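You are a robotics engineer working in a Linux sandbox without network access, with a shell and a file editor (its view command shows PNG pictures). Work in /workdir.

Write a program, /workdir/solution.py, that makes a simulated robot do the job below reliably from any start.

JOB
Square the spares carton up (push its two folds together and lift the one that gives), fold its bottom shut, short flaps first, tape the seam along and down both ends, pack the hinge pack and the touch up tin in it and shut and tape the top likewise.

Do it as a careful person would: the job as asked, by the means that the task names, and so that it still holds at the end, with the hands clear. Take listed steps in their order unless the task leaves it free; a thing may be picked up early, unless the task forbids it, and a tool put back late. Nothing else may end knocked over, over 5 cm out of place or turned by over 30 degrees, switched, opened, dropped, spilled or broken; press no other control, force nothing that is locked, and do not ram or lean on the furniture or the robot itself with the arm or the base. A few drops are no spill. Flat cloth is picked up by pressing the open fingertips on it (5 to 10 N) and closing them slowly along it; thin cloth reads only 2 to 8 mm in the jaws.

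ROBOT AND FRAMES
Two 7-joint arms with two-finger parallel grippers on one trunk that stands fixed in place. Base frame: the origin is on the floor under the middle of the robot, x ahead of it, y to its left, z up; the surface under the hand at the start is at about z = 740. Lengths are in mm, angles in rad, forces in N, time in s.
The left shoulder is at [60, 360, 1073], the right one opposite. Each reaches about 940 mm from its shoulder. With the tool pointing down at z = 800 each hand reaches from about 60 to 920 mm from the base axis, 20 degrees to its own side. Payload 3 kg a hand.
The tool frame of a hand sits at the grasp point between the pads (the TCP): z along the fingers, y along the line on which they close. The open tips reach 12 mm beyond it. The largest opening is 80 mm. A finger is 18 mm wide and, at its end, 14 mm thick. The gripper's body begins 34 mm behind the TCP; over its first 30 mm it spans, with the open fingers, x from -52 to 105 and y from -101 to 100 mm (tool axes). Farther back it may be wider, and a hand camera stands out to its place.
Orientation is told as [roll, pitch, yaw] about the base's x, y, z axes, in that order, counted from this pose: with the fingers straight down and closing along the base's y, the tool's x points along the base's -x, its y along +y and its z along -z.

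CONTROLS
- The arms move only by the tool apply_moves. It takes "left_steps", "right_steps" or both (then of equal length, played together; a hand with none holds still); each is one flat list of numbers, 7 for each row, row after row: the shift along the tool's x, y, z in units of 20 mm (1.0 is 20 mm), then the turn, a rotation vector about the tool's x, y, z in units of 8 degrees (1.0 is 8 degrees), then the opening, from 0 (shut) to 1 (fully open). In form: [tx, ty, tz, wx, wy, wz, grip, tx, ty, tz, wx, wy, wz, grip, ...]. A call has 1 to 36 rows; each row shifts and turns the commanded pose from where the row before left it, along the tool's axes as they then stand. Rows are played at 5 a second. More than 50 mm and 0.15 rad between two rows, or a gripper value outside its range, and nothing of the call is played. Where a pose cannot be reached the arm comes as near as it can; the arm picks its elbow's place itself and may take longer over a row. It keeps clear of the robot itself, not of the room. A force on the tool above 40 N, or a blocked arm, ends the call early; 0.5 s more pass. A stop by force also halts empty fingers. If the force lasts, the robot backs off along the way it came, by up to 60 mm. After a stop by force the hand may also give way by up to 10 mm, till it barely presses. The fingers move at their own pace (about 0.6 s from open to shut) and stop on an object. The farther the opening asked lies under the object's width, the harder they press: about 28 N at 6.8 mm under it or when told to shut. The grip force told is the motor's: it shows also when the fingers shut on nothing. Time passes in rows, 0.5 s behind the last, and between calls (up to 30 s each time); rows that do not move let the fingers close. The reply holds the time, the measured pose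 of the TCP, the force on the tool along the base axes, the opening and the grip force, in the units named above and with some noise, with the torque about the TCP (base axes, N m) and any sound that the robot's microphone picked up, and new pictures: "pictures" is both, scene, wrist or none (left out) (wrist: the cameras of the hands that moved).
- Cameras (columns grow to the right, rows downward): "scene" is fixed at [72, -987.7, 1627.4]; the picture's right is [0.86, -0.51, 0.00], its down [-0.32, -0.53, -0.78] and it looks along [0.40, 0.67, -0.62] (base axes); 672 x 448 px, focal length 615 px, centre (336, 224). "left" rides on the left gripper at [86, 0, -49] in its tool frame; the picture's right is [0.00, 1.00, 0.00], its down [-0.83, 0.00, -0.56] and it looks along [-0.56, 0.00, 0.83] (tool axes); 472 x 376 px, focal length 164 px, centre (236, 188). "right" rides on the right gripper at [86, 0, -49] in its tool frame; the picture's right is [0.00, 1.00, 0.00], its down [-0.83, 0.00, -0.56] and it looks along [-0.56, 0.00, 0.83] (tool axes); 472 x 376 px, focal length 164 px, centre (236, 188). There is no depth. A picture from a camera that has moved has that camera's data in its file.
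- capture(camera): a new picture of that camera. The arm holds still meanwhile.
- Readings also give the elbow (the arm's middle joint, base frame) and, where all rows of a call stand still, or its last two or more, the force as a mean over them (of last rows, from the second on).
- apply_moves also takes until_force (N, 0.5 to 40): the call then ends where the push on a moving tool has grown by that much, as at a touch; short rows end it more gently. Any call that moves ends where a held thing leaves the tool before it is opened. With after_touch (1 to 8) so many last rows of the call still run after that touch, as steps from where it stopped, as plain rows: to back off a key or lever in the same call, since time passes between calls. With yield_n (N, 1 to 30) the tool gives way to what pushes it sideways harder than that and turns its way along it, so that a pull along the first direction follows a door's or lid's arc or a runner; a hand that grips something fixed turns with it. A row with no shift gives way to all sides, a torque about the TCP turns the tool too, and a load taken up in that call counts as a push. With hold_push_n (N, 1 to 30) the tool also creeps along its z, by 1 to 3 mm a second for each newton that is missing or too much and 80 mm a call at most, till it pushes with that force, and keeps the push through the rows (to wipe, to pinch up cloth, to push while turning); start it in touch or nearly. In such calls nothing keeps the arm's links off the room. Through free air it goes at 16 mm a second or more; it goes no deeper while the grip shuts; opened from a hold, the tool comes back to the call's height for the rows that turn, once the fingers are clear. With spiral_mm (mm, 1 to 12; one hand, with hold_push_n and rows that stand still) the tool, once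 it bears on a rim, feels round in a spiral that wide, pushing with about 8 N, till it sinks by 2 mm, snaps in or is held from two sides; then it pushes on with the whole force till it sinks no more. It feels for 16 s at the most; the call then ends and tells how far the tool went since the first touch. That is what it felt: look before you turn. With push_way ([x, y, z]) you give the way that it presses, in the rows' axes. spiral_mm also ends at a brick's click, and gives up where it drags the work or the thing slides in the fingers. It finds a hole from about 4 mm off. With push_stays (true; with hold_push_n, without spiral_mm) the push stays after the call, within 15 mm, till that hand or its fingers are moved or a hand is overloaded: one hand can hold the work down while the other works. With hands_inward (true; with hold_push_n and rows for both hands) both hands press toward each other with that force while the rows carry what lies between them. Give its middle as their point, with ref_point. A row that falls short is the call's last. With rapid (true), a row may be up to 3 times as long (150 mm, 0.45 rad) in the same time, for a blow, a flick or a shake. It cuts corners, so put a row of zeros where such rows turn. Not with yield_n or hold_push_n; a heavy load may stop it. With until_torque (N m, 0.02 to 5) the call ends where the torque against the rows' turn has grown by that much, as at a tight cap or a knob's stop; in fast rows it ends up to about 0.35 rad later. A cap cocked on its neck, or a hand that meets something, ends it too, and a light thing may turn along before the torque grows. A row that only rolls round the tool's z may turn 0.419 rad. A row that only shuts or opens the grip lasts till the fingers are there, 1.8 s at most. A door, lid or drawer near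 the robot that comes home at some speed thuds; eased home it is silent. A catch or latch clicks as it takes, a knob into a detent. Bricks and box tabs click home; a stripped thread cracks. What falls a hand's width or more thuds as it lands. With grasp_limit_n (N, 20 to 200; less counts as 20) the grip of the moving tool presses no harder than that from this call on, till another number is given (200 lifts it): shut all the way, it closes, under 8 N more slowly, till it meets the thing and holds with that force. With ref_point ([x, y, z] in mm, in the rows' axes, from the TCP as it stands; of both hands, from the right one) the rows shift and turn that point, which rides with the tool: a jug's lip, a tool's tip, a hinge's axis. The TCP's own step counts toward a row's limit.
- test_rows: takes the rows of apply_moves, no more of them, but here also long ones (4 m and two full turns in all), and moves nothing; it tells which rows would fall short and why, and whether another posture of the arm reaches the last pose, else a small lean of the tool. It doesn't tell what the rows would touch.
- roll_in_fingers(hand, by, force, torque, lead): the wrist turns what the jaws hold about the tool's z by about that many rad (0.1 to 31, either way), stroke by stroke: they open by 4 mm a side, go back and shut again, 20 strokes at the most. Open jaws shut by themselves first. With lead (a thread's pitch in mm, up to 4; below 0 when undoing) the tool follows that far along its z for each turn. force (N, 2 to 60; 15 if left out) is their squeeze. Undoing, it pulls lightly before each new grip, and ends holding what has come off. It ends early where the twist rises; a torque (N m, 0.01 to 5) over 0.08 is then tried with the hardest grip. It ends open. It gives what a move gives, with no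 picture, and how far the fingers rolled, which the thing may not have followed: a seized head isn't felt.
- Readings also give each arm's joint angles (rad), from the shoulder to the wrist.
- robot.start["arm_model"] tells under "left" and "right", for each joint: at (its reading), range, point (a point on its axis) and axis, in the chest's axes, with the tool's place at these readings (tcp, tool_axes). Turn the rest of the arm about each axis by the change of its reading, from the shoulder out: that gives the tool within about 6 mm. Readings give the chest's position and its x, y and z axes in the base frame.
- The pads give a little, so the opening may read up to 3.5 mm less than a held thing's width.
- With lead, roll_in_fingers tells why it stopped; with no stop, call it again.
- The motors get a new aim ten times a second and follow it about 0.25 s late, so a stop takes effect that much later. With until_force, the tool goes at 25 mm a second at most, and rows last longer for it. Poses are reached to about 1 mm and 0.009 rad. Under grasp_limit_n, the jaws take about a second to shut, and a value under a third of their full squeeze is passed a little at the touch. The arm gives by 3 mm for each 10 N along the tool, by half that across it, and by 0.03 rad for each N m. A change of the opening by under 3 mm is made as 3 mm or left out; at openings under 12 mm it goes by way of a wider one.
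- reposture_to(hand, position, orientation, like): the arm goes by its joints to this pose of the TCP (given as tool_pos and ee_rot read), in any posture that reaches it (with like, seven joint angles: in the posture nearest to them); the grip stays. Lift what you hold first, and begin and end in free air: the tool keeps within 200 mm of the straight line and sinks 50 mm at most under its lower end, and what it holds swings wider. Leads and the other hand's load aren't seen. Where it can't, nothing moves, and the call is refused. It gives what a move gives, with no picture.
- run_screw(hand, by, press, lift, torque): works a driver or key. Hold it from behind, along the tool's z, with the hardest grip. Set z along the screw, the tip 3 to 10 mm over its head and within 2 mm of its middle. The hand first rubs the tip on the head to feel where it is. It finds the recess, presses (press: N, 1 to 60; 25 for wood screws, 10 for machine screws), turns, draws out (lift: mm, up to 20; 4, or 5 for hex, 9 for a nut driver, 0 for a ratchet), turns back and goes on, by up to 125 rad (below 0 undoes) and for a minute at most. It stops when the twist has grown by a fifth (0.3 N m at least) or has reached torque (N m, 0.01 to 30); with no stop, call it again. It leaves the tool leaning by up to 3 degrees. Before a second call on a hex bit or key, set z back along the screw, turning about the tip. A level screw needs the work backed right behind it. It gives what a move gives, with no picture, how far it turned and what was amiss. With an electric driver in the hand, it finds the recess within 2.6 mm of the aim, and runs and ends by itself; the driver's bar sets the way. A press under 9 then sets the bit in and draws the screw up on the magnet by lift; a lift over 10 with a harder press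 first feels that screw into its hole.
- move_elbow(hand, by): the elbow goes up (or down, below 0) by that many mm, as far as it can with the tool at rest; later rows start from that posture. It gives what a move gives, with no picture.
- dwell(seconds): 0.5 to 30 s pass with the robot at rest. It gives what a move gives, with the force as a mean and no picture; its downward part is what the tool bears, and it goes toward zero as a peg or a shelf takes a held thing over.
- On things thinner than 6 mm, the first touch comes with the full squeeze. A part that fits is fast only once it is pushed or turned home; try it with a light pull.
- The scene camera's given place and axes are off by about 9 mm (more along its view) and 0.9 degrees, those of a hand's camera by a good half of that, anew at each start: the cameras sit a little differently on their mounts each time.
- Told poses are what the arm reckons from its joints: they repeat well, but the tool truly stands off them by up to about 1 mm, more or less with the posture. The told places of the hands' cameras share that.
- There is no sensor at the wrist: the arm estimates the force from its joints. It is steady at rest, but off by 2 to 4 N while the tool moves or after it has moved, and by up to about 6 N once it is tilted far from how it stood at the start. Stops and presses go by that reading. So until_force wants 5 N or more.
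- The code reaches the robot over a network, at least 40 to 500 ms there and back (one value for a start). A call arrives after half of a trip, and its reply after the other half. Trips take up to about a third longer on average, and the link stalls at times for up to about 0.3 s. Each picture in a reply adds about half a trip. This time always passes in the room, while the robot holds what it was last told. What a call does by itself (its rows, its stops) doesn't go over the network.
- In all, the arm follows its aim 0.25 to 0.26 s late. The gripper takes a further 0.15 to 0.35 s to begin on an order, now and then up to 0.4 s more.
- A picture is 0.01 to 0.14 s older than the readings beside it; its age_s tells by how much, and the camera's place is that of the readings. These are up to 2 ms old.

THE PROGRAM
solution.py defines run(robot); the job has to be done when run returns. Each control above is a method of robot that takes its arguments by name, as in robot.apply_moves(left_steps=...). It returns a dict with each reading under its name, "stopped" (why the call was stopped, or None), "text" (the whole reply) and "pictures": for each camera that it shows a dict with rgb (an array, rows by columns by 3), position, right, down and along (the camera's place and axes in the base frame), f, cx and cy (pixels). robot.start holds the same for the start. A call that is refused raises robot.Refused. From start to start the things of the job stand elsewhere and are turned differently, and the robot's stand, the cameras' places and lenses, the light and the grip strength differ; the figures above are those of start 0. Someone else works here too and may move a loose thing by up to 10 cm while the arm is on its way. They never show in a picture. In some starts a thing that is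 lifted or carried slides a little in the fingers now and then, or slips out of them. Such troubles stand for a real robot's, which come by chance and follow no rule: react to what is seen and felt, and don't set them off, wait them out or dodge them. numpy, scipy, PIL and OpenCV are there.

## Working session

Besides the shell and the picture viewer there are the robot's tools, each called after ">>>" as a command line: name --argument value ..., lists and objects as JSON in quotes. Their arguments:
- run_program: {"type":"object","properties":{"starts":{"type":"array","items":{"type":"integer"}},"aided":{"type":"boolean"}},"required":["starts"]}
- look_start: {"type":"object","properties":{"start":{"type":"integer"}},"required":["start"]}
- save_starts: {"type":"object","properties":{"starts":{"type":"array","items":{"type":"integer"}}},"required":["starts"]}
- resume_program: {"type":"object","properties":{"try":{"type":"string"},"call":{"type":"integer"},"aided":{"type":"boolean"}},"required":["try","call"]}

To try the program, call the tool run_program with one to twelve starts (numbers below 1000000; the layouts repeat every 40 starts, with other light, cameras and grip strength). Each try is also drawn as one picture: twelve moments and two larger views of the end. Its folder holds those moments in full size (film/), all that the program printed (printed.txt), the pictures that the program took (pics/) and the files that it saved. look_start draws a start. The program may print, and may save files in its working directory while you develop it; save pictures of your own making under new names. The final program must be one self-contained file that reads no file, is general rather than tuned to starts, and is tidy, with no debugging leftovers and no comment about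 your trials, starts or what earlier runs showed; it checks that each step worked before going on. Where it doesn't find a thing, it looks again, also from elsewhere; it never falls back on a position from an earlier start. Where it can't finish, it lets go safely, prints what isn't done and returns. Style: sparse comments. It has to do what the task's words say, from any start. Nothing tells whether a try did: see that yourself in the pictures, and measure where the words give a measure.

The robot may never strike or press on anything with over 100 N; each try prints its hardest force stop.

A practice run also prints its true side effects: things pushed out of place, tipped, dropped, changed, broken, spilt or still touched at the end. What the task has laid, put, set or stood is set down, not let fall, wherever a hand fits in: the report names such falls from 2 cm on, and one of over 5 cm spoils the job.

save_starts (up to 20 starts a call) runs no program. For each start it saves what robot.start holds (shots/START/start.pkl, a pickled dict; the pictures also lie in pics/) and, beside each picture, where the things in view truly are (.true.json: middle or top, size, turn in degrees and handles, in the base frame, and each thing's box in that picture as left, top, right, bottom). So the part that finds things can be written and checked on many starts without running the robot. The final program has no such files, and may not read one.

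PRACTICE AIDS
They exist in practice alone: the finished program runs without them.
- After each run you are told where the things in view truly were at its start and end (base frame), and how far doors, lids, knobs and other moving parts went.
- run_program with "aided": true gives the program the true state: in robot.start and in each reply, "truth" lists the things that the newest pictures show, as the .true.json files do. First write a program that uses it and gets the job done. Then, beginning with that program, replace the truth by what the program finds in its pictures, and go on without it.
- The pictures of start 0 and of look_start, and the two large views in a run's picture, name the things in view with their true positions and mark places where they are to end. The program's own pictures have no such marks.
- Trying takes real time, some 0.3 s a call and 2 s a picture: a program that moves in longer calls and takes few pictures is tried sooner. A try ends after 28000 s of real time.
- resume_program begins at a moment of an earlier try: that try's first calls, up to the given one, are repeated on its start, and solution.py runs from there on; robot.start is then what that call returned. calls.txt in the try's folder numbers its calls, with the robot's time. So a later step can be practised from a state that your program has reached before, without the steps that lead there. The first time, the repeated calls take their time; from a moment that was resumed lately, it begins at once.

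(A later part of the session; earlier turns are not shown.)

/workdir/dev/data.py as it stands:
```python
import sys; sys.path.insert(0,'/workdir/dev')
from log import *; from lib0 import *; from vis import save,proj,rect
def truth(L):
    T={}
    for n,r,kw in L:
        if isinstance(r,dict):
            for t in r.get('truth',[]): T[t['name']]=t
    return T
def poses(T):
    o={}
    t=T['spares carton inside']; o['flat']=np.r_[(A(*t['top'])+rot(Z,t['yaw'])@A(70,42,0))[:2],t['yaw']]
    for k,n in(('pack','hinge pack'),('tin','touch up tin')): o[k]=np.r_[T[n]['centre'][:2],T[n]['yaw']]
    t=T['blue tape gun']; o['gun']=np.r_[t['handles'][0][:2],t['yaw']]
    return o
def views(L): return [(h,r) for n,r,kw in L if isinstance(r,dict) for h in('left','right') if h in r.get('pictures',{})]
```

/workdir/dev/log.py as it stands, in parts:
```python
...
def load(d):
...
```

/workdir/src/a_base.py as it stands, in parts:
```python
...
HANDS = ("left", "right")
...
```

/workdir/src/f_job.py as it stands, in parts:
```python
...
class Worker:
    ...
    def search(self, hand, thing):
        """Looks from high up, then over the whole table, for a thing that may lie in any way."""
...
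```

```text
truly, at the end (base frame, mm): spares carton middle [594.0, 37.0, 790.0], turned 1.0 degrees; spares carton back top flap middle [597.0, -71.0, 838.0], turned to 90.3 degrees (shut 90.0, open 0.0); spares carton front top flap middle [595.0, 1.0, 838.0], turned to 90.3 degrees (shut 90.0, open 0.0); spares carton left top flap middle [530.0, -36.0, 834.0], turned to 90.0 degrees (shut 90.0, open 0.0); spares carton right top flap middle [662.0, -34.0, 834.0], turned to 90.0 degrees (shut 90.0, open 0.0); spares carton back wall middle [597.0, -107.0, 790.0], turned to 90.2 degrees (shut 90.0, open 0.0); spares carton left wall middle [494.0, -37.0, 790.0], turned to 89.8 degrees (shut 90.0, open 0.0); spares carton right wall middle [698.0, -34.0, 790.0], turned to 89.8 degrees (shut 90.0, open 0.0); circuit breaker middle [685.0, 375.0, 778.0], turned -90.0 degrees; blue tape gun middle [749.0, -418.0, 769.0], turned 24.0 degrees; circuit breaker middle [685.0, 425.0, 778.0], turned -90.0 degrees; circuit breaker middle [815.0, 390.0, 778.0], turned -90.0 degrees; thumb screw middle [585.0, 460.0, 758.0], turned -90.0 degrees
truly, parts that move: spares carton back bottom flap turns from 90 (shut) to 0 (open) degrees: 0 at the start, 0 to 90.3 on the way, 90 at the end; spares carton back wall turns from 90 (shut) to 0 (open) degrees: 178 at the start, 77.8 to 178 on the way, 90.2 at the end; spares carton front bottom flap turns from 90 (shut) to 0 (open) degrees: 0 at the start, 0 to 90 on the way, 90 at the end; spares carton back top flap turns from 90 (shut) to 0 (open) degrees: 0 at the start, -65.4 to 90.3 on the way, 90.3 at the end; spares carton left bottom flap turns from 90 (shut) to 0 (open) degrees: 0 at the start, 0 to 94.3 on the way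, 89.7 at the end; spares carton left wall turns from 90 (shut) to 0 (open) degrees: 2 at the start, 2 to 102.2 on the way, 89.8 at the end; spares carton left top flap turns from 90 (shut) to 0 (open) degrees: 0 at the start, -0.8 to 93.1 on the way, 90 at the end; spares carton front top flap turns from 90 (shut) to 0 (open) degrees: 0 at the start, -66.5 to 90.3 on the way, 90.3 at the end

start 11: the program ran to its end; ended at 746 s after 312 calls; force stops 0; side effects: none; picture: runs/059_start11/film.png
truly, at the start (base frame, mm): spares carton middle [592.0, -140.0, 742.0], turned -43.0 degrees; hinge pack middle [677.0, 12.0, 760.0], turned -94.0 degrees; spares carton inside top [563.0, -170.0, 813.0], turned -43.0 degrees; touch up tin middle [699.0, 124.0, 769.0], turned -26.0 degrees; spares carton back bottom flap middle [637.0, -296.0, 751.0], turned to 0.0 degrees (shut 90.0, open 0.0); circuit breaker middle [635.0, 325.0, 778.0], turned -90.0 degrees; spares carton back wall middle [694.0, -235.0, 751.0], turned to 178.0 degrees (shut 90.0, open 0.0); spares carton front bottom flap middle [535.0, -201.0, 742.0], turned to 0.0 degrees (shut 90.0, open 0.0); spares carton left bottom flap middle [515.0, -177.0, 748.0], turned to 0.0 degrees (shut 90.0, open 0.0); circuit breaker middle [635.0, 375.0, 778.0], turned -90.0 degrees; thumb screw middle [535.0, 410.0, 758.0], turned -90.0 degrees; spares carton left wall middle [570.0, -119.0, 748.0], turned to 2.0 degrees (shut 90.0, open 0.0); spares carton back top flap middle [751.0, -174.0, 751.0], turned to 0.0 degrees (shut 90.0, open 0.0); blue tape gun middle [672.0, -491.0, 769.0], turned 18.0 degrees; spares carton front top flap middle [649.0, -78.0, 742.0], turned to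 0.0 degrees (shut 90.0, open 0.0); spares carton left top flap middle [625.0, -61.0, 748.0], turned to 0.0 degrees (shut 90.0, open 0.0)
truly, at the end (base frame, mm): spares carton middle [595.0, 46.0, 790.0], turned 0.0 degrees; spares carton back top flap middle [595.0, -62.0, 838.0], turned to 90.3 degrees (shut 90.0, open 0.0); spares carton front top flap middle [595.0, 11.0, 838.0], turned to 90.3 degrees (shut 90.0, open 0.0); spares carton left top flap middle [529.0, -26.0, 834.0], turned to 90.0 degrees (shut 90.0, open 0.0); spares carton right top flap middle [661.0, -25.0, 834.0], turned to 90.0 degrees (shut 90.0, open 0.0); spares carton back wall middle [595.0, -97.0, 790.0], turned to 90.2 degrees (shut 90.0, open 0.0); spares carton left wall middle [493.0, -26.0, 790.0], turned to 89.8 degrees (shut 90.0, open 0.0); circuit breaker middle [635.0, 325.0, 778.0], turned -90.0 degrees; circuit breaker middle [635.0, 375.0, 778.0], turned -90.0 degrees; circuit breaker middle [765.0, 340.0, 778.0], turned -90.0 degrees; thumb screw middle [535.0, 410.0, 758.0], turned -90.0 degrees; circuit breaker middle [765.0, 390.0, 778.0], turned -90.0 degrees; fault current switch middle [635.0, 440.0, 778.0], turned -90.0 degrees; blue tape gun middle [674.0, -491.0, 769.0], turned 18.0 degrees
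truly, parts that move: spares carton back bottom flap turns from 90 (shut) to 0 (open) degrees: 0 at the start, 0 to 90.3 on the way, 90 at the end; spares carton back wall turns from 90 (shut) to 0 (open) degrees: 178 at the start, 77.2 to 178 on the way, 90.2 at the end; spares carton front bottom flap turns from 90 (shut) to 0 (open) degrees: 0 at the start, 0 to 90 on the way, 90 at the end; spares carton left bottom flap turns from 90 (shut) to 0 (open) degrees: 0 at the start, 0 to 94.4 on the way, 89.7 at the end; spares carton left wall turns from 90 (shut) to 0 (open) degrees: 2 at the start, 2 to 102.8 on the way, 89.8 at the end; spares carton back top flap turns from 90 (shut) to 0 (open) degrees: 0 at the start, -65.8 to 90.3 on the way, 90.3 at the end; spares carton front top flap turns from 90 (shut) to 0 (open) degrees: 0 at the start, -66.8 to 90.3 on the way, 90.3 at the end; spares carton left top flap turns from 90 (shut) to 0 (open) degrees: 0 at the start, -1.1 to 93.3 on the way, 90 at the end

start 12: the program ran to its end; ended at 780 s after 296 calls; force stops 0; side effects: none; picture: runs/059_start12/film.png
truly, at the start (base frame, mm): spares carton middle [700.0, 16.0, 742.0], turned -74.0 degrees; hinge pack middle [552.0, 205.0, 760.0], turned -53.0 degrees; spares carton inside top [660.0, 5.0, 813.0], turned -74.0 degrees; touch up tin middle [678.0, 185.0, 769.0], turned -151.0 degrees; spares carton back bottom flap middle [658.0, -141.0, 751.0], turned to 0.0 degrees (shut 90.0, open 0.0); circuit breaker middle [635.0, 425.0, 778.0], turned -90.0 degrees; spares carton front bottom flap middle [619.0, -7.0, 742.0], turned to 0.0 degrees (shut 90.0, open 0.0); thumb screw middle [535.0, 510.0, 758.0], turned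 -90.0 degrees; circuit breaker middle [635.0, 475.0, 778.0], turned -90.0 degrees; spares carton left bottom flap middle [615.0, 24.0, 748.0], turned to 0.0 degrees (shut 90.0, open 0.0); spares carton back wall middle [738.0, -118.0, 751.0], turned to 178.0 degrees (shut 90.0, open 0.0); blue tape gun middle [685.0, -446.0, 769.0], turned 25.0 degrees; fault current switch middle [635.0, 540.0, 778.0], turned -90.0 degrees; spares carton left wall middle [692.0, 45.0, 748.0], turned to 2.0 degrees (shut 90.0, open 0.0); circuit breaker middle [765.0, 440.0, 778.0], turned -90.0 degrees; spares carton back top flap middle [819.0, -96.0, 751.0], turned to 0.0 degrees (shut 90.0, open 0.0)
truly, at the end (base frame, mm): spares carton middle [595.0, 45.0, 790.0], turned -1.0 degrees; spares carton back top flap middle [594.0, -63.0, 838.0], turned to 90.3 degrees (shut 90.0, open 0.0); spares carton front top flap middle [594.0, 10.0, 838.0], turned to 90.3 degrees (shut 90.0, open 0.0); spares carton right top flap middle [660.0, -27.0, 834.0], turned to 90.0 degrees (shut 90.0, open 0.0); spares carton left top flap middle [528.0, -26.0, 834.0], turned to 90.0 degrees (shut 90.0, open 0.0); spares carton back wall middle [593.0, -98.0, 790.0], turned to 90.3 degrees (shut 90.0, open 0.0); spares carton right wall middle [696.0, -28.0, 790.0], turned to 89.7 degrees (shut 90.0, open 0.0); spares carton left wall middle [492.0, -26.0, 790.0], turned to 89.7 degrees (shut 90.0, open 0.0); blue tape gun middle [686.0, -447.0, 769.0], turned 25.0 degrees; circuit breaker middle [635.0, 425.0, 778.0], turned -90.0 degrees; spares carton leaflet middle [996.0, -94.0, 873.0], turned -99.0 degrees
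truly, parts that move: spares carton back bottom flap turns from 90 (shut) to 0 (open) degrees: 0 at the start, 0 to 90.3 on the way, 90 at the end; spares carton front bottom flap turns from 90 (shut) to 0 (open) degrees: 0 at the start, 0 to 90.3 on the way, 90 at the end; spares carton left bottom flap turns from 90 (shut) to 0 (open) degrees: 0 at the start, 0 to 93.5 on the way, 89.7 at the end; spares carton back wall turns from 90 (shut) to 0 (open) degrees: 178 at the start, 78.7 to 178 on the way, 90.3 at the end; spares carton left wall turns from 90 (shut) to 0 (open) degrees: 2 at the start, 2 to 101.3 on the way, 89.7 at the end; spares carton back top flap turns from 90 (shut) to 0 (open) degrees: 0 at the start, -66.8 to 90.3 on the way, 90.3 at the end; spares carton left top flap turns from 90 (shut) to 0 (open) degrees: 0 at the start, -1.1 to 93.6 on the way, 90 at the end; spares carton front top flap turns from 90 (shut) to 0 (open) degrees: 0 at the start, -66.5 to 90.3 on the way, 90.3 at the end

start 13: the program ran to its end; ended at 648 s after 285 calls; force stops 0; side effects: none; picture: runs/059_start13/film.png
truly, at the start (base frame, mm): hinge pack middle [657.0, 220.0, 760.0], turned 41.0 degrees; spares carton inside top [681.0, -58.0, 813.0], turned -122.0 degrees; touch up tin middle [724.0, 112.0, 769.0], turned -8.0 degrees; spares carton back bottom flap middle [571.0, -153.0, 751.0], turned to 0.0 degrees (shut 90.0, open 0.0); spares carton right bottom flap middle [558.0, -181.0, 744.0], turned to -0.0 degrees (shut 90.0, open 0.0); spares carton back wall middle [641.0, -198.0, 751.0], turned to 178.0 degrees (shut 90.0, open 0.0); spares carton right wall middle [625.0, -224.0, 744.0], turned to 2.0 degrees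 (shut 90.0, open 0.0); spares carton front bottom flap middle [646.0, -35.0, 742.0], turned to 0.0 degrees (shut 90.0, open 0.0); circuit breaker middle [635.0, 425.0, 778.0], turned -90.0 degrees; spares carton right top flap middle [693.0, -267.0, 744.0], turned to -0.0 degrees (shut 90.0, open 0.0); spares carton back top flap middle [712.0, -243.0, 751.0], turned to 0.0 degrees (shut 90.0, open 0.0); spares carton left bottom flap middle [665.0, -12.0, 748.0], turned to 0.0 degrees (shut 90.0, open 0.0); spares carton left wall middle [732.0, -55.0, 748.0], turned to 2.0 degrees (shut 90.0, open 0.0); circuit breaker middle [635.0, 475.0, 778.0], turned -90.0 degrees; thumb screw middle [535.0, 510.0, 758.0], turned -90.0 degrees; spares carton front top flap middle [787.0, -125.0, 742.0], turned to 0.0 degrees (shut 90.0, open 0.0)
truly, at the end (base frame, mm): spares carton middle [595.0, 46.0, 790.0], turned 0.0 degrees; spares carton back top flap middle [596.0, -62.0, 838.0], turned to 90.3 degrees (shut 90.0, open 0.0); spares carton front top flap middle [596.0, 11.0, 838.0], turned to 90.3 degrees (shut 90.0, open 0.0); spares carton left top flap middle [530.0, -26.0, 834.0], turned to 90.0 degrees (shut 90.0, open 0.0); spares carton right top flap middle [662.0, -25.0, 834.0], turned to 90.0 degrees (shut 90.0, open 0.0); spares carton back wall middle [596.0, -97.0, 790.0], turned to 90.2 degrees (shut 90.0, open 0.0); spares carton left wall middle [494.0, -26.0, 790.0], turned to 89.8 degrees (shut 90.0, open 0.0); spares carton right wall middle [698.0, -25.0, 790.0], turned to 89.8 degrees (shut 90.0, open 0.0); blue tape gun middle [661.0, -447.0, 769.0], turned 10.0 degrees; circuit breaker middle [635.0, 425.0, 778.0], turned -90.0 degrees;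 spares carton leaflet middle [989.0, -140.0, 873.0], turned -90.0 degrees
truly, parts that move: spares carton back bottom flap turns from 90 (shut) to 0 (open) degrees: 0 at the start, 0 to 90.3 on the way, 90 at the end; spares carton right bottom flap turns from 90 (shut) to 0 (open) degrees: -0 at the start, -0 to 92.4 on the way, 89.7 at the end; spares carton back wall turns from 90 (shut) to 0 (open) degrees: 178 at the start, 80.8 to 178 on the way, 90.2 at the end; spares carton right wall turns from 90 (shut) to 0 (open) degrees: 2 at the start, 2 to 99.2 on the way, 89.8 at the end; spares carton front bottom flap turns from 90 (shut) to 0 (open) degrees: 0 at the start, 0 to 90.3 on the way, 90 at the end; spares carton right top flap turns from 90 (shut) to 0 (open) degrees: -0 at the start, -0.4 to 93.6 on the way, 90 at the end; spares carton back top flap turns from 90 (shut) to 0 (open) degrees: 0 at the start, -67 to 90.3 on the way, 90.3 at the end; spares carton left bottom flap turns from 90 (shut) to 0 (open) degrees: 0 at the start, 0 to 93.9 on the way, 89.7 at the end

start 14: the program ran to its end; ended at 728 s after 291 calls; force stops 0; side effects: none; picture: runs/059_start14/film.png
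truly, at the start (base frame, mm): spares carton middle [623.0, -167.0, 742.0], turned -58.0 degrees; hinge pack middle [579.0, 133.0, 760.0], turned -162.0 degrees; spares carton inside top [587.0, -189.0, 813.0], turned -58.0 degrees; touch up tin middle [727.0, 44.0, 769.0], turned 157.0 degrees; spares carton back bottom flap middle [627.0, -330.0, 751.0], turned to 0.0 degrees (shut 90.0, open 0.0); spares carton right bottom flap middle [646.0, -353.0, 744.0], turned to -0.0 degrees (shut 90.0, open 0.0); circuit breaker middle [635.0, 325.0, 778.0], turned -90.0 degrees; spares carton back wall middle [697.0, -285.0, 751.0], turned to 178.0 degrees (shut 90.0, open 0.0); spares carton front bottom flap middle [552.0, -212.0, 742.0], turned to 0.0 degrees (shut 90.0, open 0.0); spares carton right wall middle [714.0, -311.0, 744.0], turned to 2.0 degrees (shut 90.0, open 0.0); spares carton left bottom flap middle [539.0, -184.0, 748.0], turned to 0.0 degrees (shut 90.0, open 0.0); circuit breaker middle [635.0, 375.0, 778.0], turned -90.0 degrees; spares carton left top flap middle [674.0, -99.0, 748.0], turned to 0.0 degrees (shut 90.0, open 0.0); circuit breaker middle [765.0, 340.0, 778.0], turned -90.0 degrees; thumb screw middle [535.0, 410.0, 758.0], turned -90.0 degrees; spares carton left wall middle [607.0, -141.0, 748.0], turned to 2.0 degrees (shut 90.0, open 0.0)
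truly, at the end (base frame, mm): spares carton middle [595.0, 46.0, 790.0], turned 0.0 degrees; spares carton back top flap middle [595.0, -62.0, 838.0], turned to 90.2 degrees (shut 90.0, open 0.0); spares carton front top flap middle [595.0, 10.0, 838.0], turned to 90.3 degrees (shut 90.0, open 0.0); spares carton left top flap middle [529.0, -26.0, 834.0], turned to 89.9 degrees (shut 90.0, open 0.0); spares carton right top flap middle [661.0, -25.0, 834.0], turned to 89.9 degrees (shut 90.0, open 0.0); spares carton back wall middle [596.0, -98.0, 790.0], turned to 90.2 degrees (shut 90.0, open 0.0); spares carton left wall middle [493.0, -26.0, 790.0], turned to 89.8 degrees (shut 90.0, open 0.0); circuit breaker middle [635.0, 325.0, 778.0], turned -90.0 degrees; circuit breaker middle [635.0, 375.0, 778.0], turned -90.0 degrees; circuit breaker middle [765.0, 340.0, 778.0], turned -90.0 degrees; thumb screw middle [535.0, 410.0, 758.0], turned -90.0 degrees; spares carton leaflet middle [960.0, -223.0, 873.0], turned -73.0 degrees; circuit breaker middle [765.0, 390.0, 778.0], turned -90.0 degrees; fault current switch middle [635.0, 440.0, 778.0], turned -90.0 degrees
truly, parts that move: spares carton back bottom flap turns from 90 (shut) to 0 (open) degrees: 0 at the start, -0.2 to 90.3 on the way, 90 at the end; spares carton right bottom flap turns from 90 (shut) to 0 (open) degrees: -0 at the start, -0.1 to 94 on the way, 89.7 at the end; spares carton back wall turns from 90 (shut) to 0 (open) degrees: 178 at the start, 76 to 178 on the way, 90.2 at the end; spares carton front bottom flap turns from 90 (shut) to 0 (open) degrees: 0 at the start, 0 to 90.3 on the way, 90 at the end; spares carton right wall turns from 90 (shut) to 0 (open) degrees: 2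 at the start, 2 to 104 on the way, 89.8 at the end; spares carton left bottom flap turns from 90 (shut) to 0 (open) degrees: 0 at the start, 0 to 93.9 on the way, 89.7 at the end; spares carton left top flap turns from 90 (shut) to 0 (open) degrees: 0 at the start, -0.7 to 93.3 on the way, 89.9 at the end; spares carton left wall turns from 90 (shut) to 0 (open) degrees: 2 at the start, 2 to 104 on the way, 89.8 at the end

start 19: the program ran to its end; ended at 1024 s after 371 calls; force stops 0; side effects: none; picture: runs/059_start19/film.png
truly, at the start (base frame, mm): spares carton middle [563.0, -92.0, 742.0], turned -63.0 degrees; hinge pack middle [641.0, 195.0, 760.0], turned -57.0 degrees; spares carton inside top [525.0, -112.0, 813.0], turned -63.0 degrees; touch up tin middle [797.0, 85.0, 769.0], turned 41.0 degrees; circuit breaker middle [635.0, 375.0, 778.0], turned -90.0 degrees; circuit breaker middle [635.0, 425.0, 778.0], turned -90.0 degrees; circuit breaker middle [765.0, 390.0, 778.0], turned -90.0 degrees; spares carton back bottom flap middle [552.0, -255.0, 751.0], turned to 0.0 degrees (shut 90.0, open 0.0); thumb screw middle [535.0, 460.0, 758.0], turned -90.0 degrees; spares carton back wall middle [626.0, -217.0, 751.0], turned to 178.0 degrees (shut 90.0, open 0.0); spares carton right bottom flap middle [569.0, -280.0, 744.0], turned to -0.0 degrees (shut 90.0, open 0.0); fault current switch middle [635.0, 490.0, 778.0], turned -90.0 degrees; spares carton right wall middle [640.0, -244.0, 744.0], turned to 2.0 degrees (shut 90.0, open 0.0); circuit breaker middle [765.0, 440.0, 778.0], turned -90.0 degrees; spares carton front bottom flap middle [488.0, -131.0, 742.0], turned to 0.0 degrees (shut 90.0, open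 0.0); spares carton left bottom flap middle [478.0, -102.0, 748.0], turned to 0.0 degrees (shut 90.0, open 0.0)
truly, at the end (base frame, mm): spares carton middle [594.0, 48.0, 790.0], turned 0.0 degrees; spares carton back top flap middle [594.0, -75.0, 868.0], turned to 34.2 degrees (shut 90.0, open 0.0); spares carton front top flap middle [594.0, 27.0, 867.0], turned to 36.3 degrees (shut 90.0, open 0.0); spares carton left top flap middle [527.0, -23.0, 837.0], turned to 85.3 degrees (shut 90.0, open 0.0); spares carton right top flap middle [660.0, -24.0, 837.0], turned to 85.0 degrees (shut 90.0, open 0.0); spares carton back wall middle [594.0, -95.0, 790.0], turned to 90.2 degrees (shut 90.0, open 0.0); spares carton left wall middle [492.0, -23.0, 790.0], turned to 89.8 degrees (shut 90.0, open 0.0); spares carton right wall middle [696.0, -24.0, 790.0], turned to 89.8 degrees (shut 90.0, open 0.0); circuit breaker middle [635.0, 375.0, 778.0], turned -90.0 degrees; circuit breaker middle [635.0, 425.0, 778.0], turned -90.0 degrees; spares carton leaflet middle [969.0, -205.0, 873.0], turned -85.0 degrees; circuit breaker middle [765.0, 390.0, 778.0], turned -90.0 degrees
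truly, parts that move: spares carton back bottom flap turns from 90 (shut) to 0 (open) degrees: 0 at the start, 0 to 90.4 on the way, 90 at the end; spares carton back wall turns from 90 (shut) to 0 (open) degrees: 178 at the start, 76.4 to 178 on the way, 90.2 at the end; spares carton right bottom flap turns from 90 (shut) to 0 (open) degrees: -0 at the start, -0.1 to 93.6 on the way, 89.7 at the end; spares carton right wall turns from 90 (shut) to 0 (open) degrees: 2 at the start, 2 to 103.6 on the way, 89.8 at the end; spares carton front bottom flap turns from 90 (shut) to 0 (open) degrees: 0 at the start, 0 to 90.3 on the way, 90 at the end; spares carton left bottom flap turns from 90 (shut) to 0 (open) degrees: 0 at the start, 0 to 93.5 on the way, 89.7 at the end; spares carton left wall turns from 90 (shut) to 0 (open) degrees: 2 at the start, 2 to 103.6 on the way, 89.8 at the end; spares carton back top flap turns from 90 (shut) to 0 (open) degrees: 0 at the start, -66.6 to 89.1 on the way, 34.2 at the end
```

```bash
cd /workdir; python3 dev/sum.py 059
```

```text
059_start1 #290 see_carton:750 t743 lay37 F(21, '#75 fold_long_flaps:1027') pack q0.45 e3.6 tin q0.63 e1.7 gun q0.65 e1.9 carton q0.80 e1.7
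      #23 Could not set aside: something is in the way of the hinge pack.
059_start11 #312 see_carton:750 t746 lay38 F(20, '#241 fold_long_flaps:1027') pack q0.47 e21.1 tin q0.62 e2.1 gun q0.67 e0.9 carton q0.77 e1.5
      #172 Could not put in: the hinge pack sits badly in the hand.
      #200 put_in:1204 t472 stopped in row 5 (left hand): the held thing left the tool; 
      #200 Could not put in: the hand is empty.
059_start12 #296 see_carton:750 t779 lay37 F(23, '#71 fold_long_flaps:1027') pack q0.69 e2.7 tin q0.66 e2.5 gun q0.56 e1.5 carton q0.80 e1.5
      #184 Could not put in: the hand is empty.
059_start13 #285 see_carton:750 t648 lay36 F(21, '#71 fold_long_flaps:1027') pack q0.86 e1.7 tin q0.66 e1.7 gun q0.59 e2.0 carton q0.77 e2.0
059_start14 #291 see_carton:750 t728 lay40 F(25, '#253 feel_length:1118') pack q0.42 e0.9 tin q0.56 e1.4 gun q0.69 e3.0 carton q0.82 e1.2
059_start19 #371 back_off:582 t1024 lay21 F(20, '#47 lift_fold:952') pack q0.48 e2.7 tin q0.58 e1.7 gun q0.49 e2.3 carton q0.81 e2.5
      #94 take_gun:856 t274 stopped in row 14 (right hand): the held thing left the tool
      #94 Could not take gun: the hand is empty.
      #244 turn_seam_ahead:1064 t702 out of reach, approached as far as the arm can: row 3 (row 3
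      #245 turn_seam_ahead:1065 t703 out of reach, approached as far as the arm can: row 1 (row 1
      #245 Could not turn seam ahead: a pose is out of reach.
      #254 turn_seam_ahead:1064 t737 out of reach, approached as far as the arm can: row 3 (row 3
      #255 turn_seam_ahead:1065 t738 out of reach, approached as far as the arm can: row 1 (row 1
      #255 Could not turn seam ahead: a pose is out of reach.
      #257 back_off:582 t742 out of reach, approached as far as the arm can: row 5 (row 5
      #258 back_off:582 t743 out of reach, approached as far as the arm can: row 1 (row 1
      #259 back_off:582 t746 out of reach, approached as far as the arm can: row 8 (row 8
      #260 back_off:582 t748 out of reach, approached as far as the arm can: row 1 (row 1
      #261 back_off:582 t749 out of reach, approached as far as the arm can: row 1 (row 1
      #262 back_off:582 t750 out of reach, approached as far as the arm can: row 1 (row 1
      #263 back_off:582 t752 out of reach, approached as far as the arm can: row 1 (row 1
      #264 back_off:582 t753 out of reach, approached as far as the arm can: row 1 (row 1
      #271 take_gun:856 t776 out of reach, approached as far as the arm can: row 8 (row 8
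      #272 take_gun:856 t777 out of reach, approached as far as the arm can: row 1 (row 1
      #273 take_gun:856 t778 out of reach, approached as far as the arm can: row 1 (row 1
      #274 take_gun:856 t779 out of reach, approached as far as the arm can: row 1 (row 1
      #275 take_gun:856 t780 out of reach, approached as far as the arm can: row 1 (row 1
      #276 take_gun:856 t781 out of reach, approached as far as the arm can: row 1 (row 1
      #277 take_gun:856 t782 out of reach, approached as far as the arm can: row 1 (row 1
      #278 take_gun:856 t783 out of reach, approached as far as the arm can: row 1 (row 1
      #279 take_gun:856 t784 out of reach, approached as far as the arm can: row 1 (row 1
      #279 Could not take gun: a pose is out of reach.
      #292 take_gun:856 t829 out of reach, approached as far as the arm can: row 8 (row 8
      #293 take_gun:856 t830 out of reach, approached as far as the arm can: row 1 (row 1
      #294 take_gun:856 t832 out of reach, approached as far as the arm can: row 1 (row 1
      #295 take_gun:856 t833 out of reach, approached as far as the arm can: row 1 (row 1
      #296 take_gun:856 t834 out of reach, approached as far as the arm can: row 1 (row 1
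      #297 take_gun:856 t835 out of reach, approached as far as the arm can: row 1 (row 1
      #298 take_gun:856 t836 out of reach, approached as far as the arm can: row 1 (row 1
      #299 take_gun:856 t837 out of reach, approached as far as the arm can: row 1 (row 1
      #300 take_gun:856 t838 out of reach, approached as far as the arm can: row 1 (row 1
      #300 Could not take gun: a pose is out of reach.
      #313 take_gun:856 t881 out of reach, approached as far as the arm can: row 8 (row 8
      #314 take_gun:856 t882 out of reach, approached as far as the arm can: row 1 (row 1
      #315 take_gun:856 t883 out of reach, approached as far as the arm can: row 1 (row 1
      #316 take_gun:856 t884 out of reach, approached as far as the arm can: row 1 (row 1
      #317 take_gun:856 t886 out of reach, approached as far as the arm can: row 1 (row 1
      #318 take_gun:856 t887 out of reach, approached as far as the arm can: row 1 (row 1
      #319 take_gun:856 t888 out of reach, approached as far as the arm can: row 1 (row 1
      #320 take_gun:856 t889 out of reach, approached as far as the arm can: row 1 (row 1
      #321 take_gun:856 t890 out of reach, approached as far as the arm can: row 1 (row 1
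      #321 Could not take gun: a pose is out of reach.
      #334 take_gun:856 t933 out of reach, approached as far as the arm can: row 8 (row 8
      #335 take_gun:856 t934 out of reach, approached as far as the arm can: row 1 (row 1
      #336 take_gun:856 t936 out of reach, approached as far as the arm can: row 1 (row 1
      #337 take_gun:856 t937 out of reach, approached as far as the arm can: row 1 (row 1
      #338 take_gun:856 t938 out of reach, approached as far as the arm can: row 1 (row 1
      #339 take_gun:856 t939 out of reach, approached as far as the arm can: row 1 (row 1
      #340 take_gun:856 t940 out of reach, approached as far as the arm can: row 1 (row 1
      #341 take_gun:856 t941 out of reach, approached as far as the arm can: row 1 (row 1
      #342 take_gun:856 t942 out of reach, approached as far as the arm can: row 1 (row 1
      #342 Could not take gun: a pose is out of reach.
      #355 take_gun:856 t986 out of reach, approached as far as the arm can: row 8 (row 8
      #356 take_gun:856 t987 out of reach, approached as far as the arm can: row 1 (row 1
      #357 take_gun:856 t988 out of reach, approached as far as the arm can: row 1 (row 1
      #358 take_gun:856 t989 out of reach, approached as far as the arm can: row 1 (row 1
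      #359 take_gun:856 t990 out of reach, approached as far as the arm can: row 1 (row 1
      #360 take_gun:856 t992 out of reach, approached as far as the arm can: row 1 (row 1
      #361 take_gun:856 t993 out of reach, approached as far as the arm can: row 1 (row 1
      #362 take_gun:856 t994 out of reach, approached as far as the arm can: row 1 (row 1
      #363 take_gun:856 t995 out of reach, approached as far as the arm can: row 1 (row 1
      #363 Could not take gun: a pose is out of reach.
      #371 Stopped, as the step 'take gun' does not work. Still to do: shut and tape the top, put the tape gun back.
059_start3 #271 see_carton:750 t642 lay36 F(20, '#57 fold_long_flaps:1027') pack q0.68 e2.1 tin q0.58 e1.4 gun q0.58 e1.7 carton q0.78 e1.4
059_start5 #285 see_carton:750 t753 lay36 F(19, '#71 fold_long_flaps:1027') pack q0.47 e2.7 tin q0.56 e0.9 gun q0.54 e2.1 carton q0.80 e1.9
059_start6 #272 see_carton:750 t656 lay37 F(21, '#57 fold_long_flaps:1027') pack q0.85 e1.8 tin q0.70 e1.7 gun q0.54 e1.8 carton q0.75 e1.4
059_start7 #290 see_carton:750 t722 lay36 F(19, '#72 fold_long_flaps:1027') pack q0.41 e2.3 tin q0.67 e2.1 gun q0.67 e1.8 carton q0.77 e2.0
      #178 Could not put in: the hinge pack is not seen in the carton.
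059_start8 #287 see_carton:750 t698 lay38 F(20, '#276 draw_tape:1149') pack q0.66 e2.8 tin q0.66 e1.4 gun q0.58 e1.9 carton q0.80 e2.0
059_start9 #285 see_carton:750 t774 lay36 F(23, '#245 lay:1104') pack q0.66 e2.3 tin q0.61 e1.5 gun q0.52 e2.3 carton q0.80 e1.1
```

View /workdir/runs/059_start19/film.png

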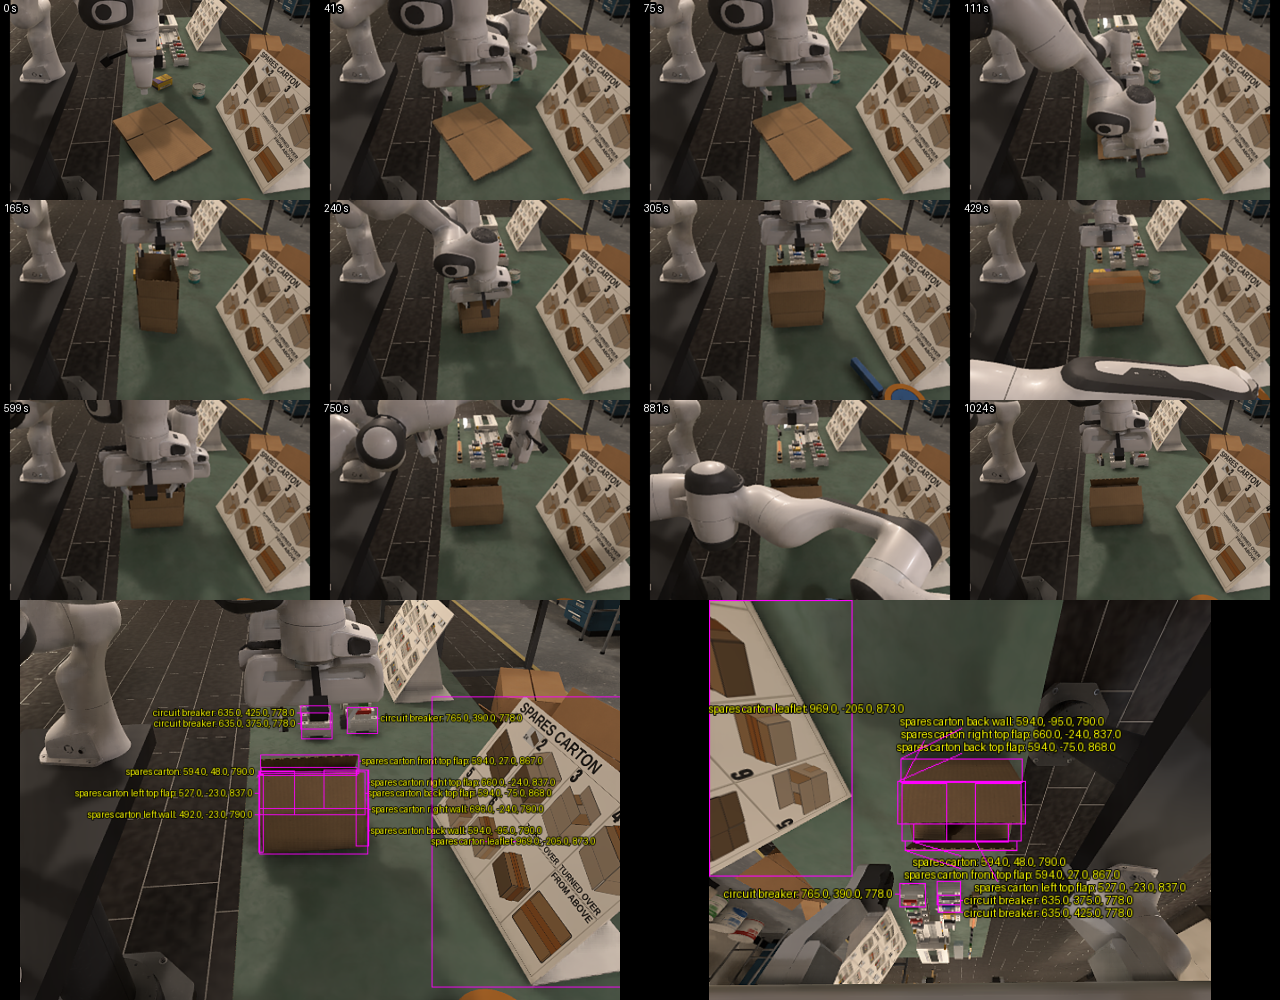

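```bash
cd /workdir && cat > dev/jt.py <<'E'
exec(open('/workdir/dev/t.py').read())
d=glob.glob('runs/'+sys.argv[1])[0]; L=load(d); pat=sys.argv[2]; hands=sys.argv[3:] or HANDS
names={int(l.split()[0][1:]):l.split()[1] for l in open(d+'/out.txt') if l.startswith('#')}
for i,(k,r,_) in enumerate(L):
    if isinstance(r,dict) and re.search(pat,f"#{i} {names.get(i,'')}"):
        print(i,names.get(i),*[f"{h[0]} {np.round(r[h+'_joint angles'],1)} ez{r[h+'_elbow'][2]:.0f}" for h in hands])
E
python3 dev/jt.py 059_start19 'see_carton|take_gun|#9[3-9] |#10. |#24[3-6]|put_gun' right | head -70; grep -E '^#(94|244|245|271) ' runs/059_start19/out.txt; sed -n '/^#93 /,/^#112 /p' runs/059_start19/out.txt | cut -c1-170
```

```text
19 see_carton:750 r [ 0.   0.1  0.1  2.2 -0.   0.9 -1.4] ez1381
33 see_carton:750 r [ 0.   0.1  0.1  2.2 -0.   0.9 -1.4] ez1381
38 see_carton:750 r [ 0.1  0.2  0.2  2.  -0.   0.9 -1.3] ez1365
43 see_carton:750 r [ 0.1  0.2  0.1  2.  -0.   0.9 -1.3] ez1366
54 see_carton:750 r [ 0.2  0.2  0.1  1.9 -0.   1.1 -1.2] ez1368
62 see_carton:750 r [ 0.2  0.1  0.2  2.  -0.   1.1 -1.2] ez1384
67 see_carton:750 r [ 0.2  0.1  0.2  2.  -0.   1.1 -1.2] ez1384
75 see_carton:750 r [ 0.3  0.1  0.   2.   0.   1.1 -1.2] ez1383
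81 see_carton:750 r [ 0.4  0.1 -0.   2.   0.   1.1 -1.2] ez1383
88 see_carton:750 r [ 0.4  0.1  0.   2.  -0.   1.1 -1.2] ez1383
89 take_gun:842 r [ 0.2 -0.1 -0.1  2.2 -0.   1.  -0.7] ez1397
92 take_gun:847 r [-0.1  0.9 -0.2  1.6  0.3  0.7 -0.5] ez1210
93 take_gun:849 r [-0.1  0.9 -0.2  1.6  0.3  0.7 -0.5] ez1210
94 take_gun:856 r [-0.5  1.1  0.1  1.1  0.9  1.4 -0.1] ez1156
95 back_off:582 r [-0.6  0.9  0.1  1.   0.9  1.7  0.1] ez1209
96 search:763 r [-0.3 -0.1  0.3  2.2  0.   1.  -1.6] ez1397
97 search:764 r [-0.3  0.6  0.2  1.3 -0.1  1.2 -1.7] ez1281
98 search:764 r [-0.2  0.6 -0.1  1.3  0.   1.2 -0.2] ez1282
99 see_carton:750 r [ 0.1  0.1  0.3  2.  -0.   1.1 -1.2] ez1382
100 take_gun:842 r [-0.1 -0.1  0.1  2.2  0.   1.  -0.8] ez1397
101 hover:772 r [-0.   0.8 -0.1  1.2  0.1  1.1  1. ] ez1222
102 has_moved:782 r [-0.   0.9 -0.1  1.3  0.1  0.9  1.1] ez1199
103 take_gun:847 r [-0.   1.  -0.1  1.3  0.1  0.8  1. ] ez1166
104 take_gun:849 r [-0.   1.  -0.1  1.3  0.1  0.9  1. ] ez1165
105 take_gun:856 r [-1.1  0.8  0.6  1.8  0.6  1.2 -0.3] ez1244
106 take_gun:857 r [-1.1  0.7  0.6  1.9  0.7  1.3 -0.3] ez1277
107 see_carton:750 r [-1.1  0.7  0.6  1.9  0.7  1.3 -0.3] ez1276
108 draw_tape:1129 r [-1.1  0.7  0.6  1.9  0.7  1.3 -0.3] ez1276
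109 draw_tape:1130 r [-1.1  0.7  0.6  1.9  0.7  1.3 -0.3] ez1276
152 put_gun_back:861 r [-1.   1.2  0.9  1.2  0.3  1.2  0.1] ez1132
153 put_gun_back:862 r [-0.7  1.   0.5  1.5 -0.6  0.8 -0. ] ez1195
154 put_gun_back:863 r [-0.7  1.   0.5  1.5 -0.6  0.8 -0. ] ez1195
155 put_gun_back:864 r [-0.7  0.8  0.6  1.6 -0.5  0.9 -0.1] ez1236
157 put_gun_back:869 r [-1.1 -0.3  1.1  2.2  0.3  1.1 -1.8] ez1387
158 see_carton:750 r [-1.5 -0.3  1.8  2.   0.3  1.1 -1.4] ez1369
166 see_carton:750 r [-1.5 -1.1  1.4  1.9  1.1  1.6 -1.9] ez1225
174 see_carton:750 r [-1.5 -1.1  1.4  1.9  1.1  1.6 -1.9] ez1219
178 see_carton:750 r [-1.5 -1.1  1.4  1.9  1.1  1.6 -1.9] ez1219
193 see_carton:750 r [-1.5 -1.1  1.4  1.9  1.1  1.6 -1.9] ez1220
208 see_carton:750 r [-1.5 -1.1  1.4  1.9  1.1  1.6 -1.9] ez1220
212 see_carton:750 r [-1.5 -1.1  1.4  1.9  1.1  1.6 -1.9] ez1222
220 see_carton:750 r [-1.5 -1.1  1.4  1.9  1.1  1.6 -1.9] ez1225
225 see_carton:750 r [-1.5 -1.1  1.4  1.9  1.1  1.6 -1.9] ez1230
233 see_carton:750 r [-1.5 -1.   1.5  1.9  1.   1.5 -1.8] ez1256
239 see_carton:750 r [-1.5 -0.9  1.5  1.9  0.9  1.4 -1.8] ez1276
243 turn_seam_ahead:1063 r [-2.4 -1.2  2.4  0.9  0.8  1.5 -3. ] ez1116
244 turn_seam_ahead:1064 r [-2.4 -1.2  2.4  0.9  0.8  1.5 -3. ] ez1131
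245 turn_seam_ahead:1065 r [-2.4 -1.2  2.4  0.9  0.8  1.5 -3. ] ez1143
246 retrace:572 r [-2.  -0.8  2.2  2.   1.2  1.  -2.2] ez1253
249 see_carton:750 r [-1.5 -0.6  1.6  2.   0.6  1.2 -1.7] ez1332
265 see_carton:750 r [-1.6 -0.2  1.9  2.   0.2  1.  -1.3] ez1379
266 take_gun:842 r [-1.9  0.3  2.   2.2 -0.3  1.1 -0.5] ez1383
269 take_gun:847 r [-2.7 -1.2  2.2  1.5  1.1  1.  -0.9] ez1145
270 take_gun:849 r [-2.7 -1.2  2.2  1.5  1.1  1.  -0.9] ez1145
271 take_gun:856 r [-2.9 -1.6  1.6  1.1  2.   2.  -0.5] ez1050
272 take_gun:856 r [-2.9 -1.6  1.6  1.1  2.   2.  -0.5] ez1051
273 take_gun:856 r [-2.9 -1.6  1.6  1.1  2.   2.  -0.5] ez1051
274 take_gun:856 r [-2.9 -1.6  1.6  1.1  2.   2.  -0.5] ez1052
275 take_gun:856 r [-2.9 -1.6  1.6  1.1  2.   2.  -0.5] ez1052
276 take_gun:856 r [-2.9 -1.6  1.6  1.1  2.   2.  -0.5] ez1053
277 take_gun:856 r [-2.9 -1.6  1.6  1.1  2.   2.  -0.5] ez1053
278 take_gun:856 r [-2.9 -1.6  1.6  1.1  2.   2.  -0.5] ez1054
279 take_gun:856 r [-2.9 -1.6  1.6  1.1  2.   2.  -0.5] ez1051
286 see_carton:750 r [-1.4 -0.7  1.6  2.   0.7  1.3 -1.7] ez1318
287 take_gun:842 r [-1.5 -0.8  1.3  2.2  0.8  1.3 -1.3] ez1315
290 take_gun:847 r [-2.7 -1.2  2.1  1.5  1.2  1.1 -0.9] ez1131
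291 take_gun:849 r [-2.7 -1.2  2.1  1.5  1.2  1.1 -0.9] ez1131
292 take_gun:856 r [-2.9 -1.6  1.6  1.1  2.   2.1 -0.5] ez1051
293 take_gun:856 r [-2.9 -1.7  1.5  1.1  2.   2.1 -0.5] ez1046
294 take_gun:856 r [-2.9 -1.7  1.5  1.1  2.   2.1 -0.5] ez1047
#94 take_gun:856 t274 R[771 -512 864] F[-1 0 -2] w0.0 bbf=40 fbf=40 lbf=86 lw=90 rbf=86 stopped in row 14 (right hand): the held thing left the tool; the commanded pose is now the measured one
#244 turn_seam_ahead:1064 t702 L[470 -34 838] F[-0 0 -1] R[719 -35 843] F[-0 1 -1] bbf=90 btf=37 fbf=90 ftf=40 lbf=90 ltf=86 lw=90 rbf=90 rtf=86 left hand out of reach, approached as far as the arm can: row 3 (row 3: the arm would meet the other arm; short by 4.0 mm and 0.0 rad)
#245 turn_seam_ahead:1065 t703 L[470 -34 843] F[1 -0 -1] R[719 -35 870] F[0 1 -1] bbf=90 btf=37 fbf=90 ftf=40 lbf=90 ltf=86 lw=90 rbf=90 rtf=86 left hand out of reach, approached as far as the arm can: row 1 (row 1: the arm would meet the other arm; short by 22.0 mm and 0.0 rad)
#271 take_gun:856 t776 R[744 -522 825] F[-1 1 -6] w22.0 bbf=90 btf=34 fbf=90 ftf=36 lbf=90 ltf=85 lw=90 rbf=90 rtf=85 in[59 -0 -0] p-0 d-1 right hand out of reach, approached as far as the arm can: row 8 (row 8: joint 1 at its end (1 is at the shoulder); short by 8.0 mm and 0.105 rad)
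#93 take_gun:849 t270 R[728 -549 768] F[-3 0 1] w22.0 bbf=40 fbf=40 lbf=86 lw=90 rbf=86 in[59 0 -1] p-1 d0 
#94 take_gun:856 t274 R[771 -512 864] F[-1 0 -2] w0.0 bbf=40 fbf=40 lbf=86 lw=90 rbf=86 stopped in row 14 (right hand): the held thing left the tool; the commanded pose i
Could not take gun: the hand is empty.
#95 back_off:582 t279 L[595 92 1079] F[2 0 -1] R[760 -565 1040] F[-0 0 -2] bbf=40 fbf=40 lbf=86 lw=90 rbf=86 
#96 search:763 t284 L[560 264 1060] F[2 1 1] R[559 -336 1059] F[0 1 -0] bbf=40 fbf=40 lbf=86 lw=90 rbf=86 
#97 search:764 t287 R[771 -511 1010] F[0 1 -1] bbf=40 fbf=40 lbf=86 lw=90 rbf=86 
#98 search:764 t291 R[771 -513 1010] F[-1 0 -0] bbf=40 fbf=40 lbf=86 lw=90 rbf=86 
   SEE tape gun q0.89 [ 778.5 -366.5  -68.3] {} err [-1.5  0.5 -0.3]
#99 see_carton:750 t305 L[594 96 1080] F[-0 1 -1] R[594 -154 1079] F[-0 0 -0] bbf=40 fbf=40 lbf=86 lw=90 rbf=86 
   SEE spares carton q0.94 [593.4 -29.2   0.2] {'corner': 90, 'bottom_short': 91, 'bottom_long': 42, 'long_skew': 0} err [-1.1  0.8  0.2]
#100 take_gun:842 t307 R[560 -335 1059] F[0 1 -1] bbf=40 fbf=40 lbf=86 lw=90 rbf=86 
#101 hover:772 t312 R[812 -449 913] F[-2 1 0] bbf=40 fbf=40 lbf=86 lw=90 rbf=86 
   SEE tape gun q0.67 [ 778.9 -365.8  -68. ] {} err [-1.1  1.2 -0. ]
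#102 has_moved:782 t315 R[802 -422 824] F[-2 1 0] bbf=40 fbf=40 lbf=86 lw=90 rbf=86 
   SEE tape gun q0.57 [ 778.5 -365.7  -68.2] {} err [-1.5  1.3 -0.2]
#103 take_gun:847 t319 R[802 -422 768] F[-0 1 1] bbf=40 fbf=40 lbf=86 lw=90 rbf=86 
#104 take_gun:849 t321 R[801 -422 767] F[-0 1 -0] w22.0 bbf=40 fbf=40 lbf=86 lw=90 rbf=86 in[58 0 -1] p-0 d-0 
#105 take_gun:856 t325 R[622 -543 864] F[0 1 -5] w22.0 bbf=40 fbf=40 lbf=86 lw=90 rbf=86 in[59 0 -1] p-0 d-1 
#106 take_gun:857 t327 R[595 -542 894] F[0 1 -6] w22.0 bbf=40 fbf=40 lbf=86 lw=90 rbf=86 in[58 0 -1] p-0 d-0 
#107 see_carton:750 t328 L[593 95 1079] F[0 0 0] bbf=40 fbf=40 lbf=86 lw=90 rbf=86 in[58 -0 -1] p-0 d-0 
   SEE spares carton q0.94 [594.  -30.    0.1] {'corner': 90, 'bottom_short': 91, 'bottom_long': 41, 'long_skew': 1} err [-0.5  0.   0.1]
#108 draw_tape:1129 t332 L[521 -30 1002] F[1 2 -1] bbf=40 fbf=40 lbf=86 lw=90 rbf=86 in[58 0 -1] p-0 d-0 
#109 draw_tape:1130 t336 L[521 -32 928] F[3 0 16] bbf=84 fbf=82 lbf=89 lw=90 rbf=89 in[58 0 -1] p0 d-1 
#110 draw_tape:1131 t338 L[521 -31 924] F[-0 2 15] w50.5 bbf=90 btf=-3 fbf=90 ftf=3 lbf=90 lw=90 rbf=90 in[58 0 -1] p0 d-1 
#111 draw_tape:1133 t344 L[521 -31 923] F[1 0 15] w48.6 R[784 -27 1030] F[-1 0 -5] w22.0 bbf=90 btf=-3 fbf=90 ftf=4 lbf=90 lw=90 rbf=90 in[58 -1 -2] p-1 d-0 
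#112 lay:1104 t346 L[521 -31 923] F[1 1 15] w48.6 R[764 -28 1030] F[6 1 -6] w22.4 bbf=90 btf=-3 fbf=90 ftf=4 lbf=90 lw=90 rbf=90 in[57 1 -1] p1 d-1 heard: rip
```

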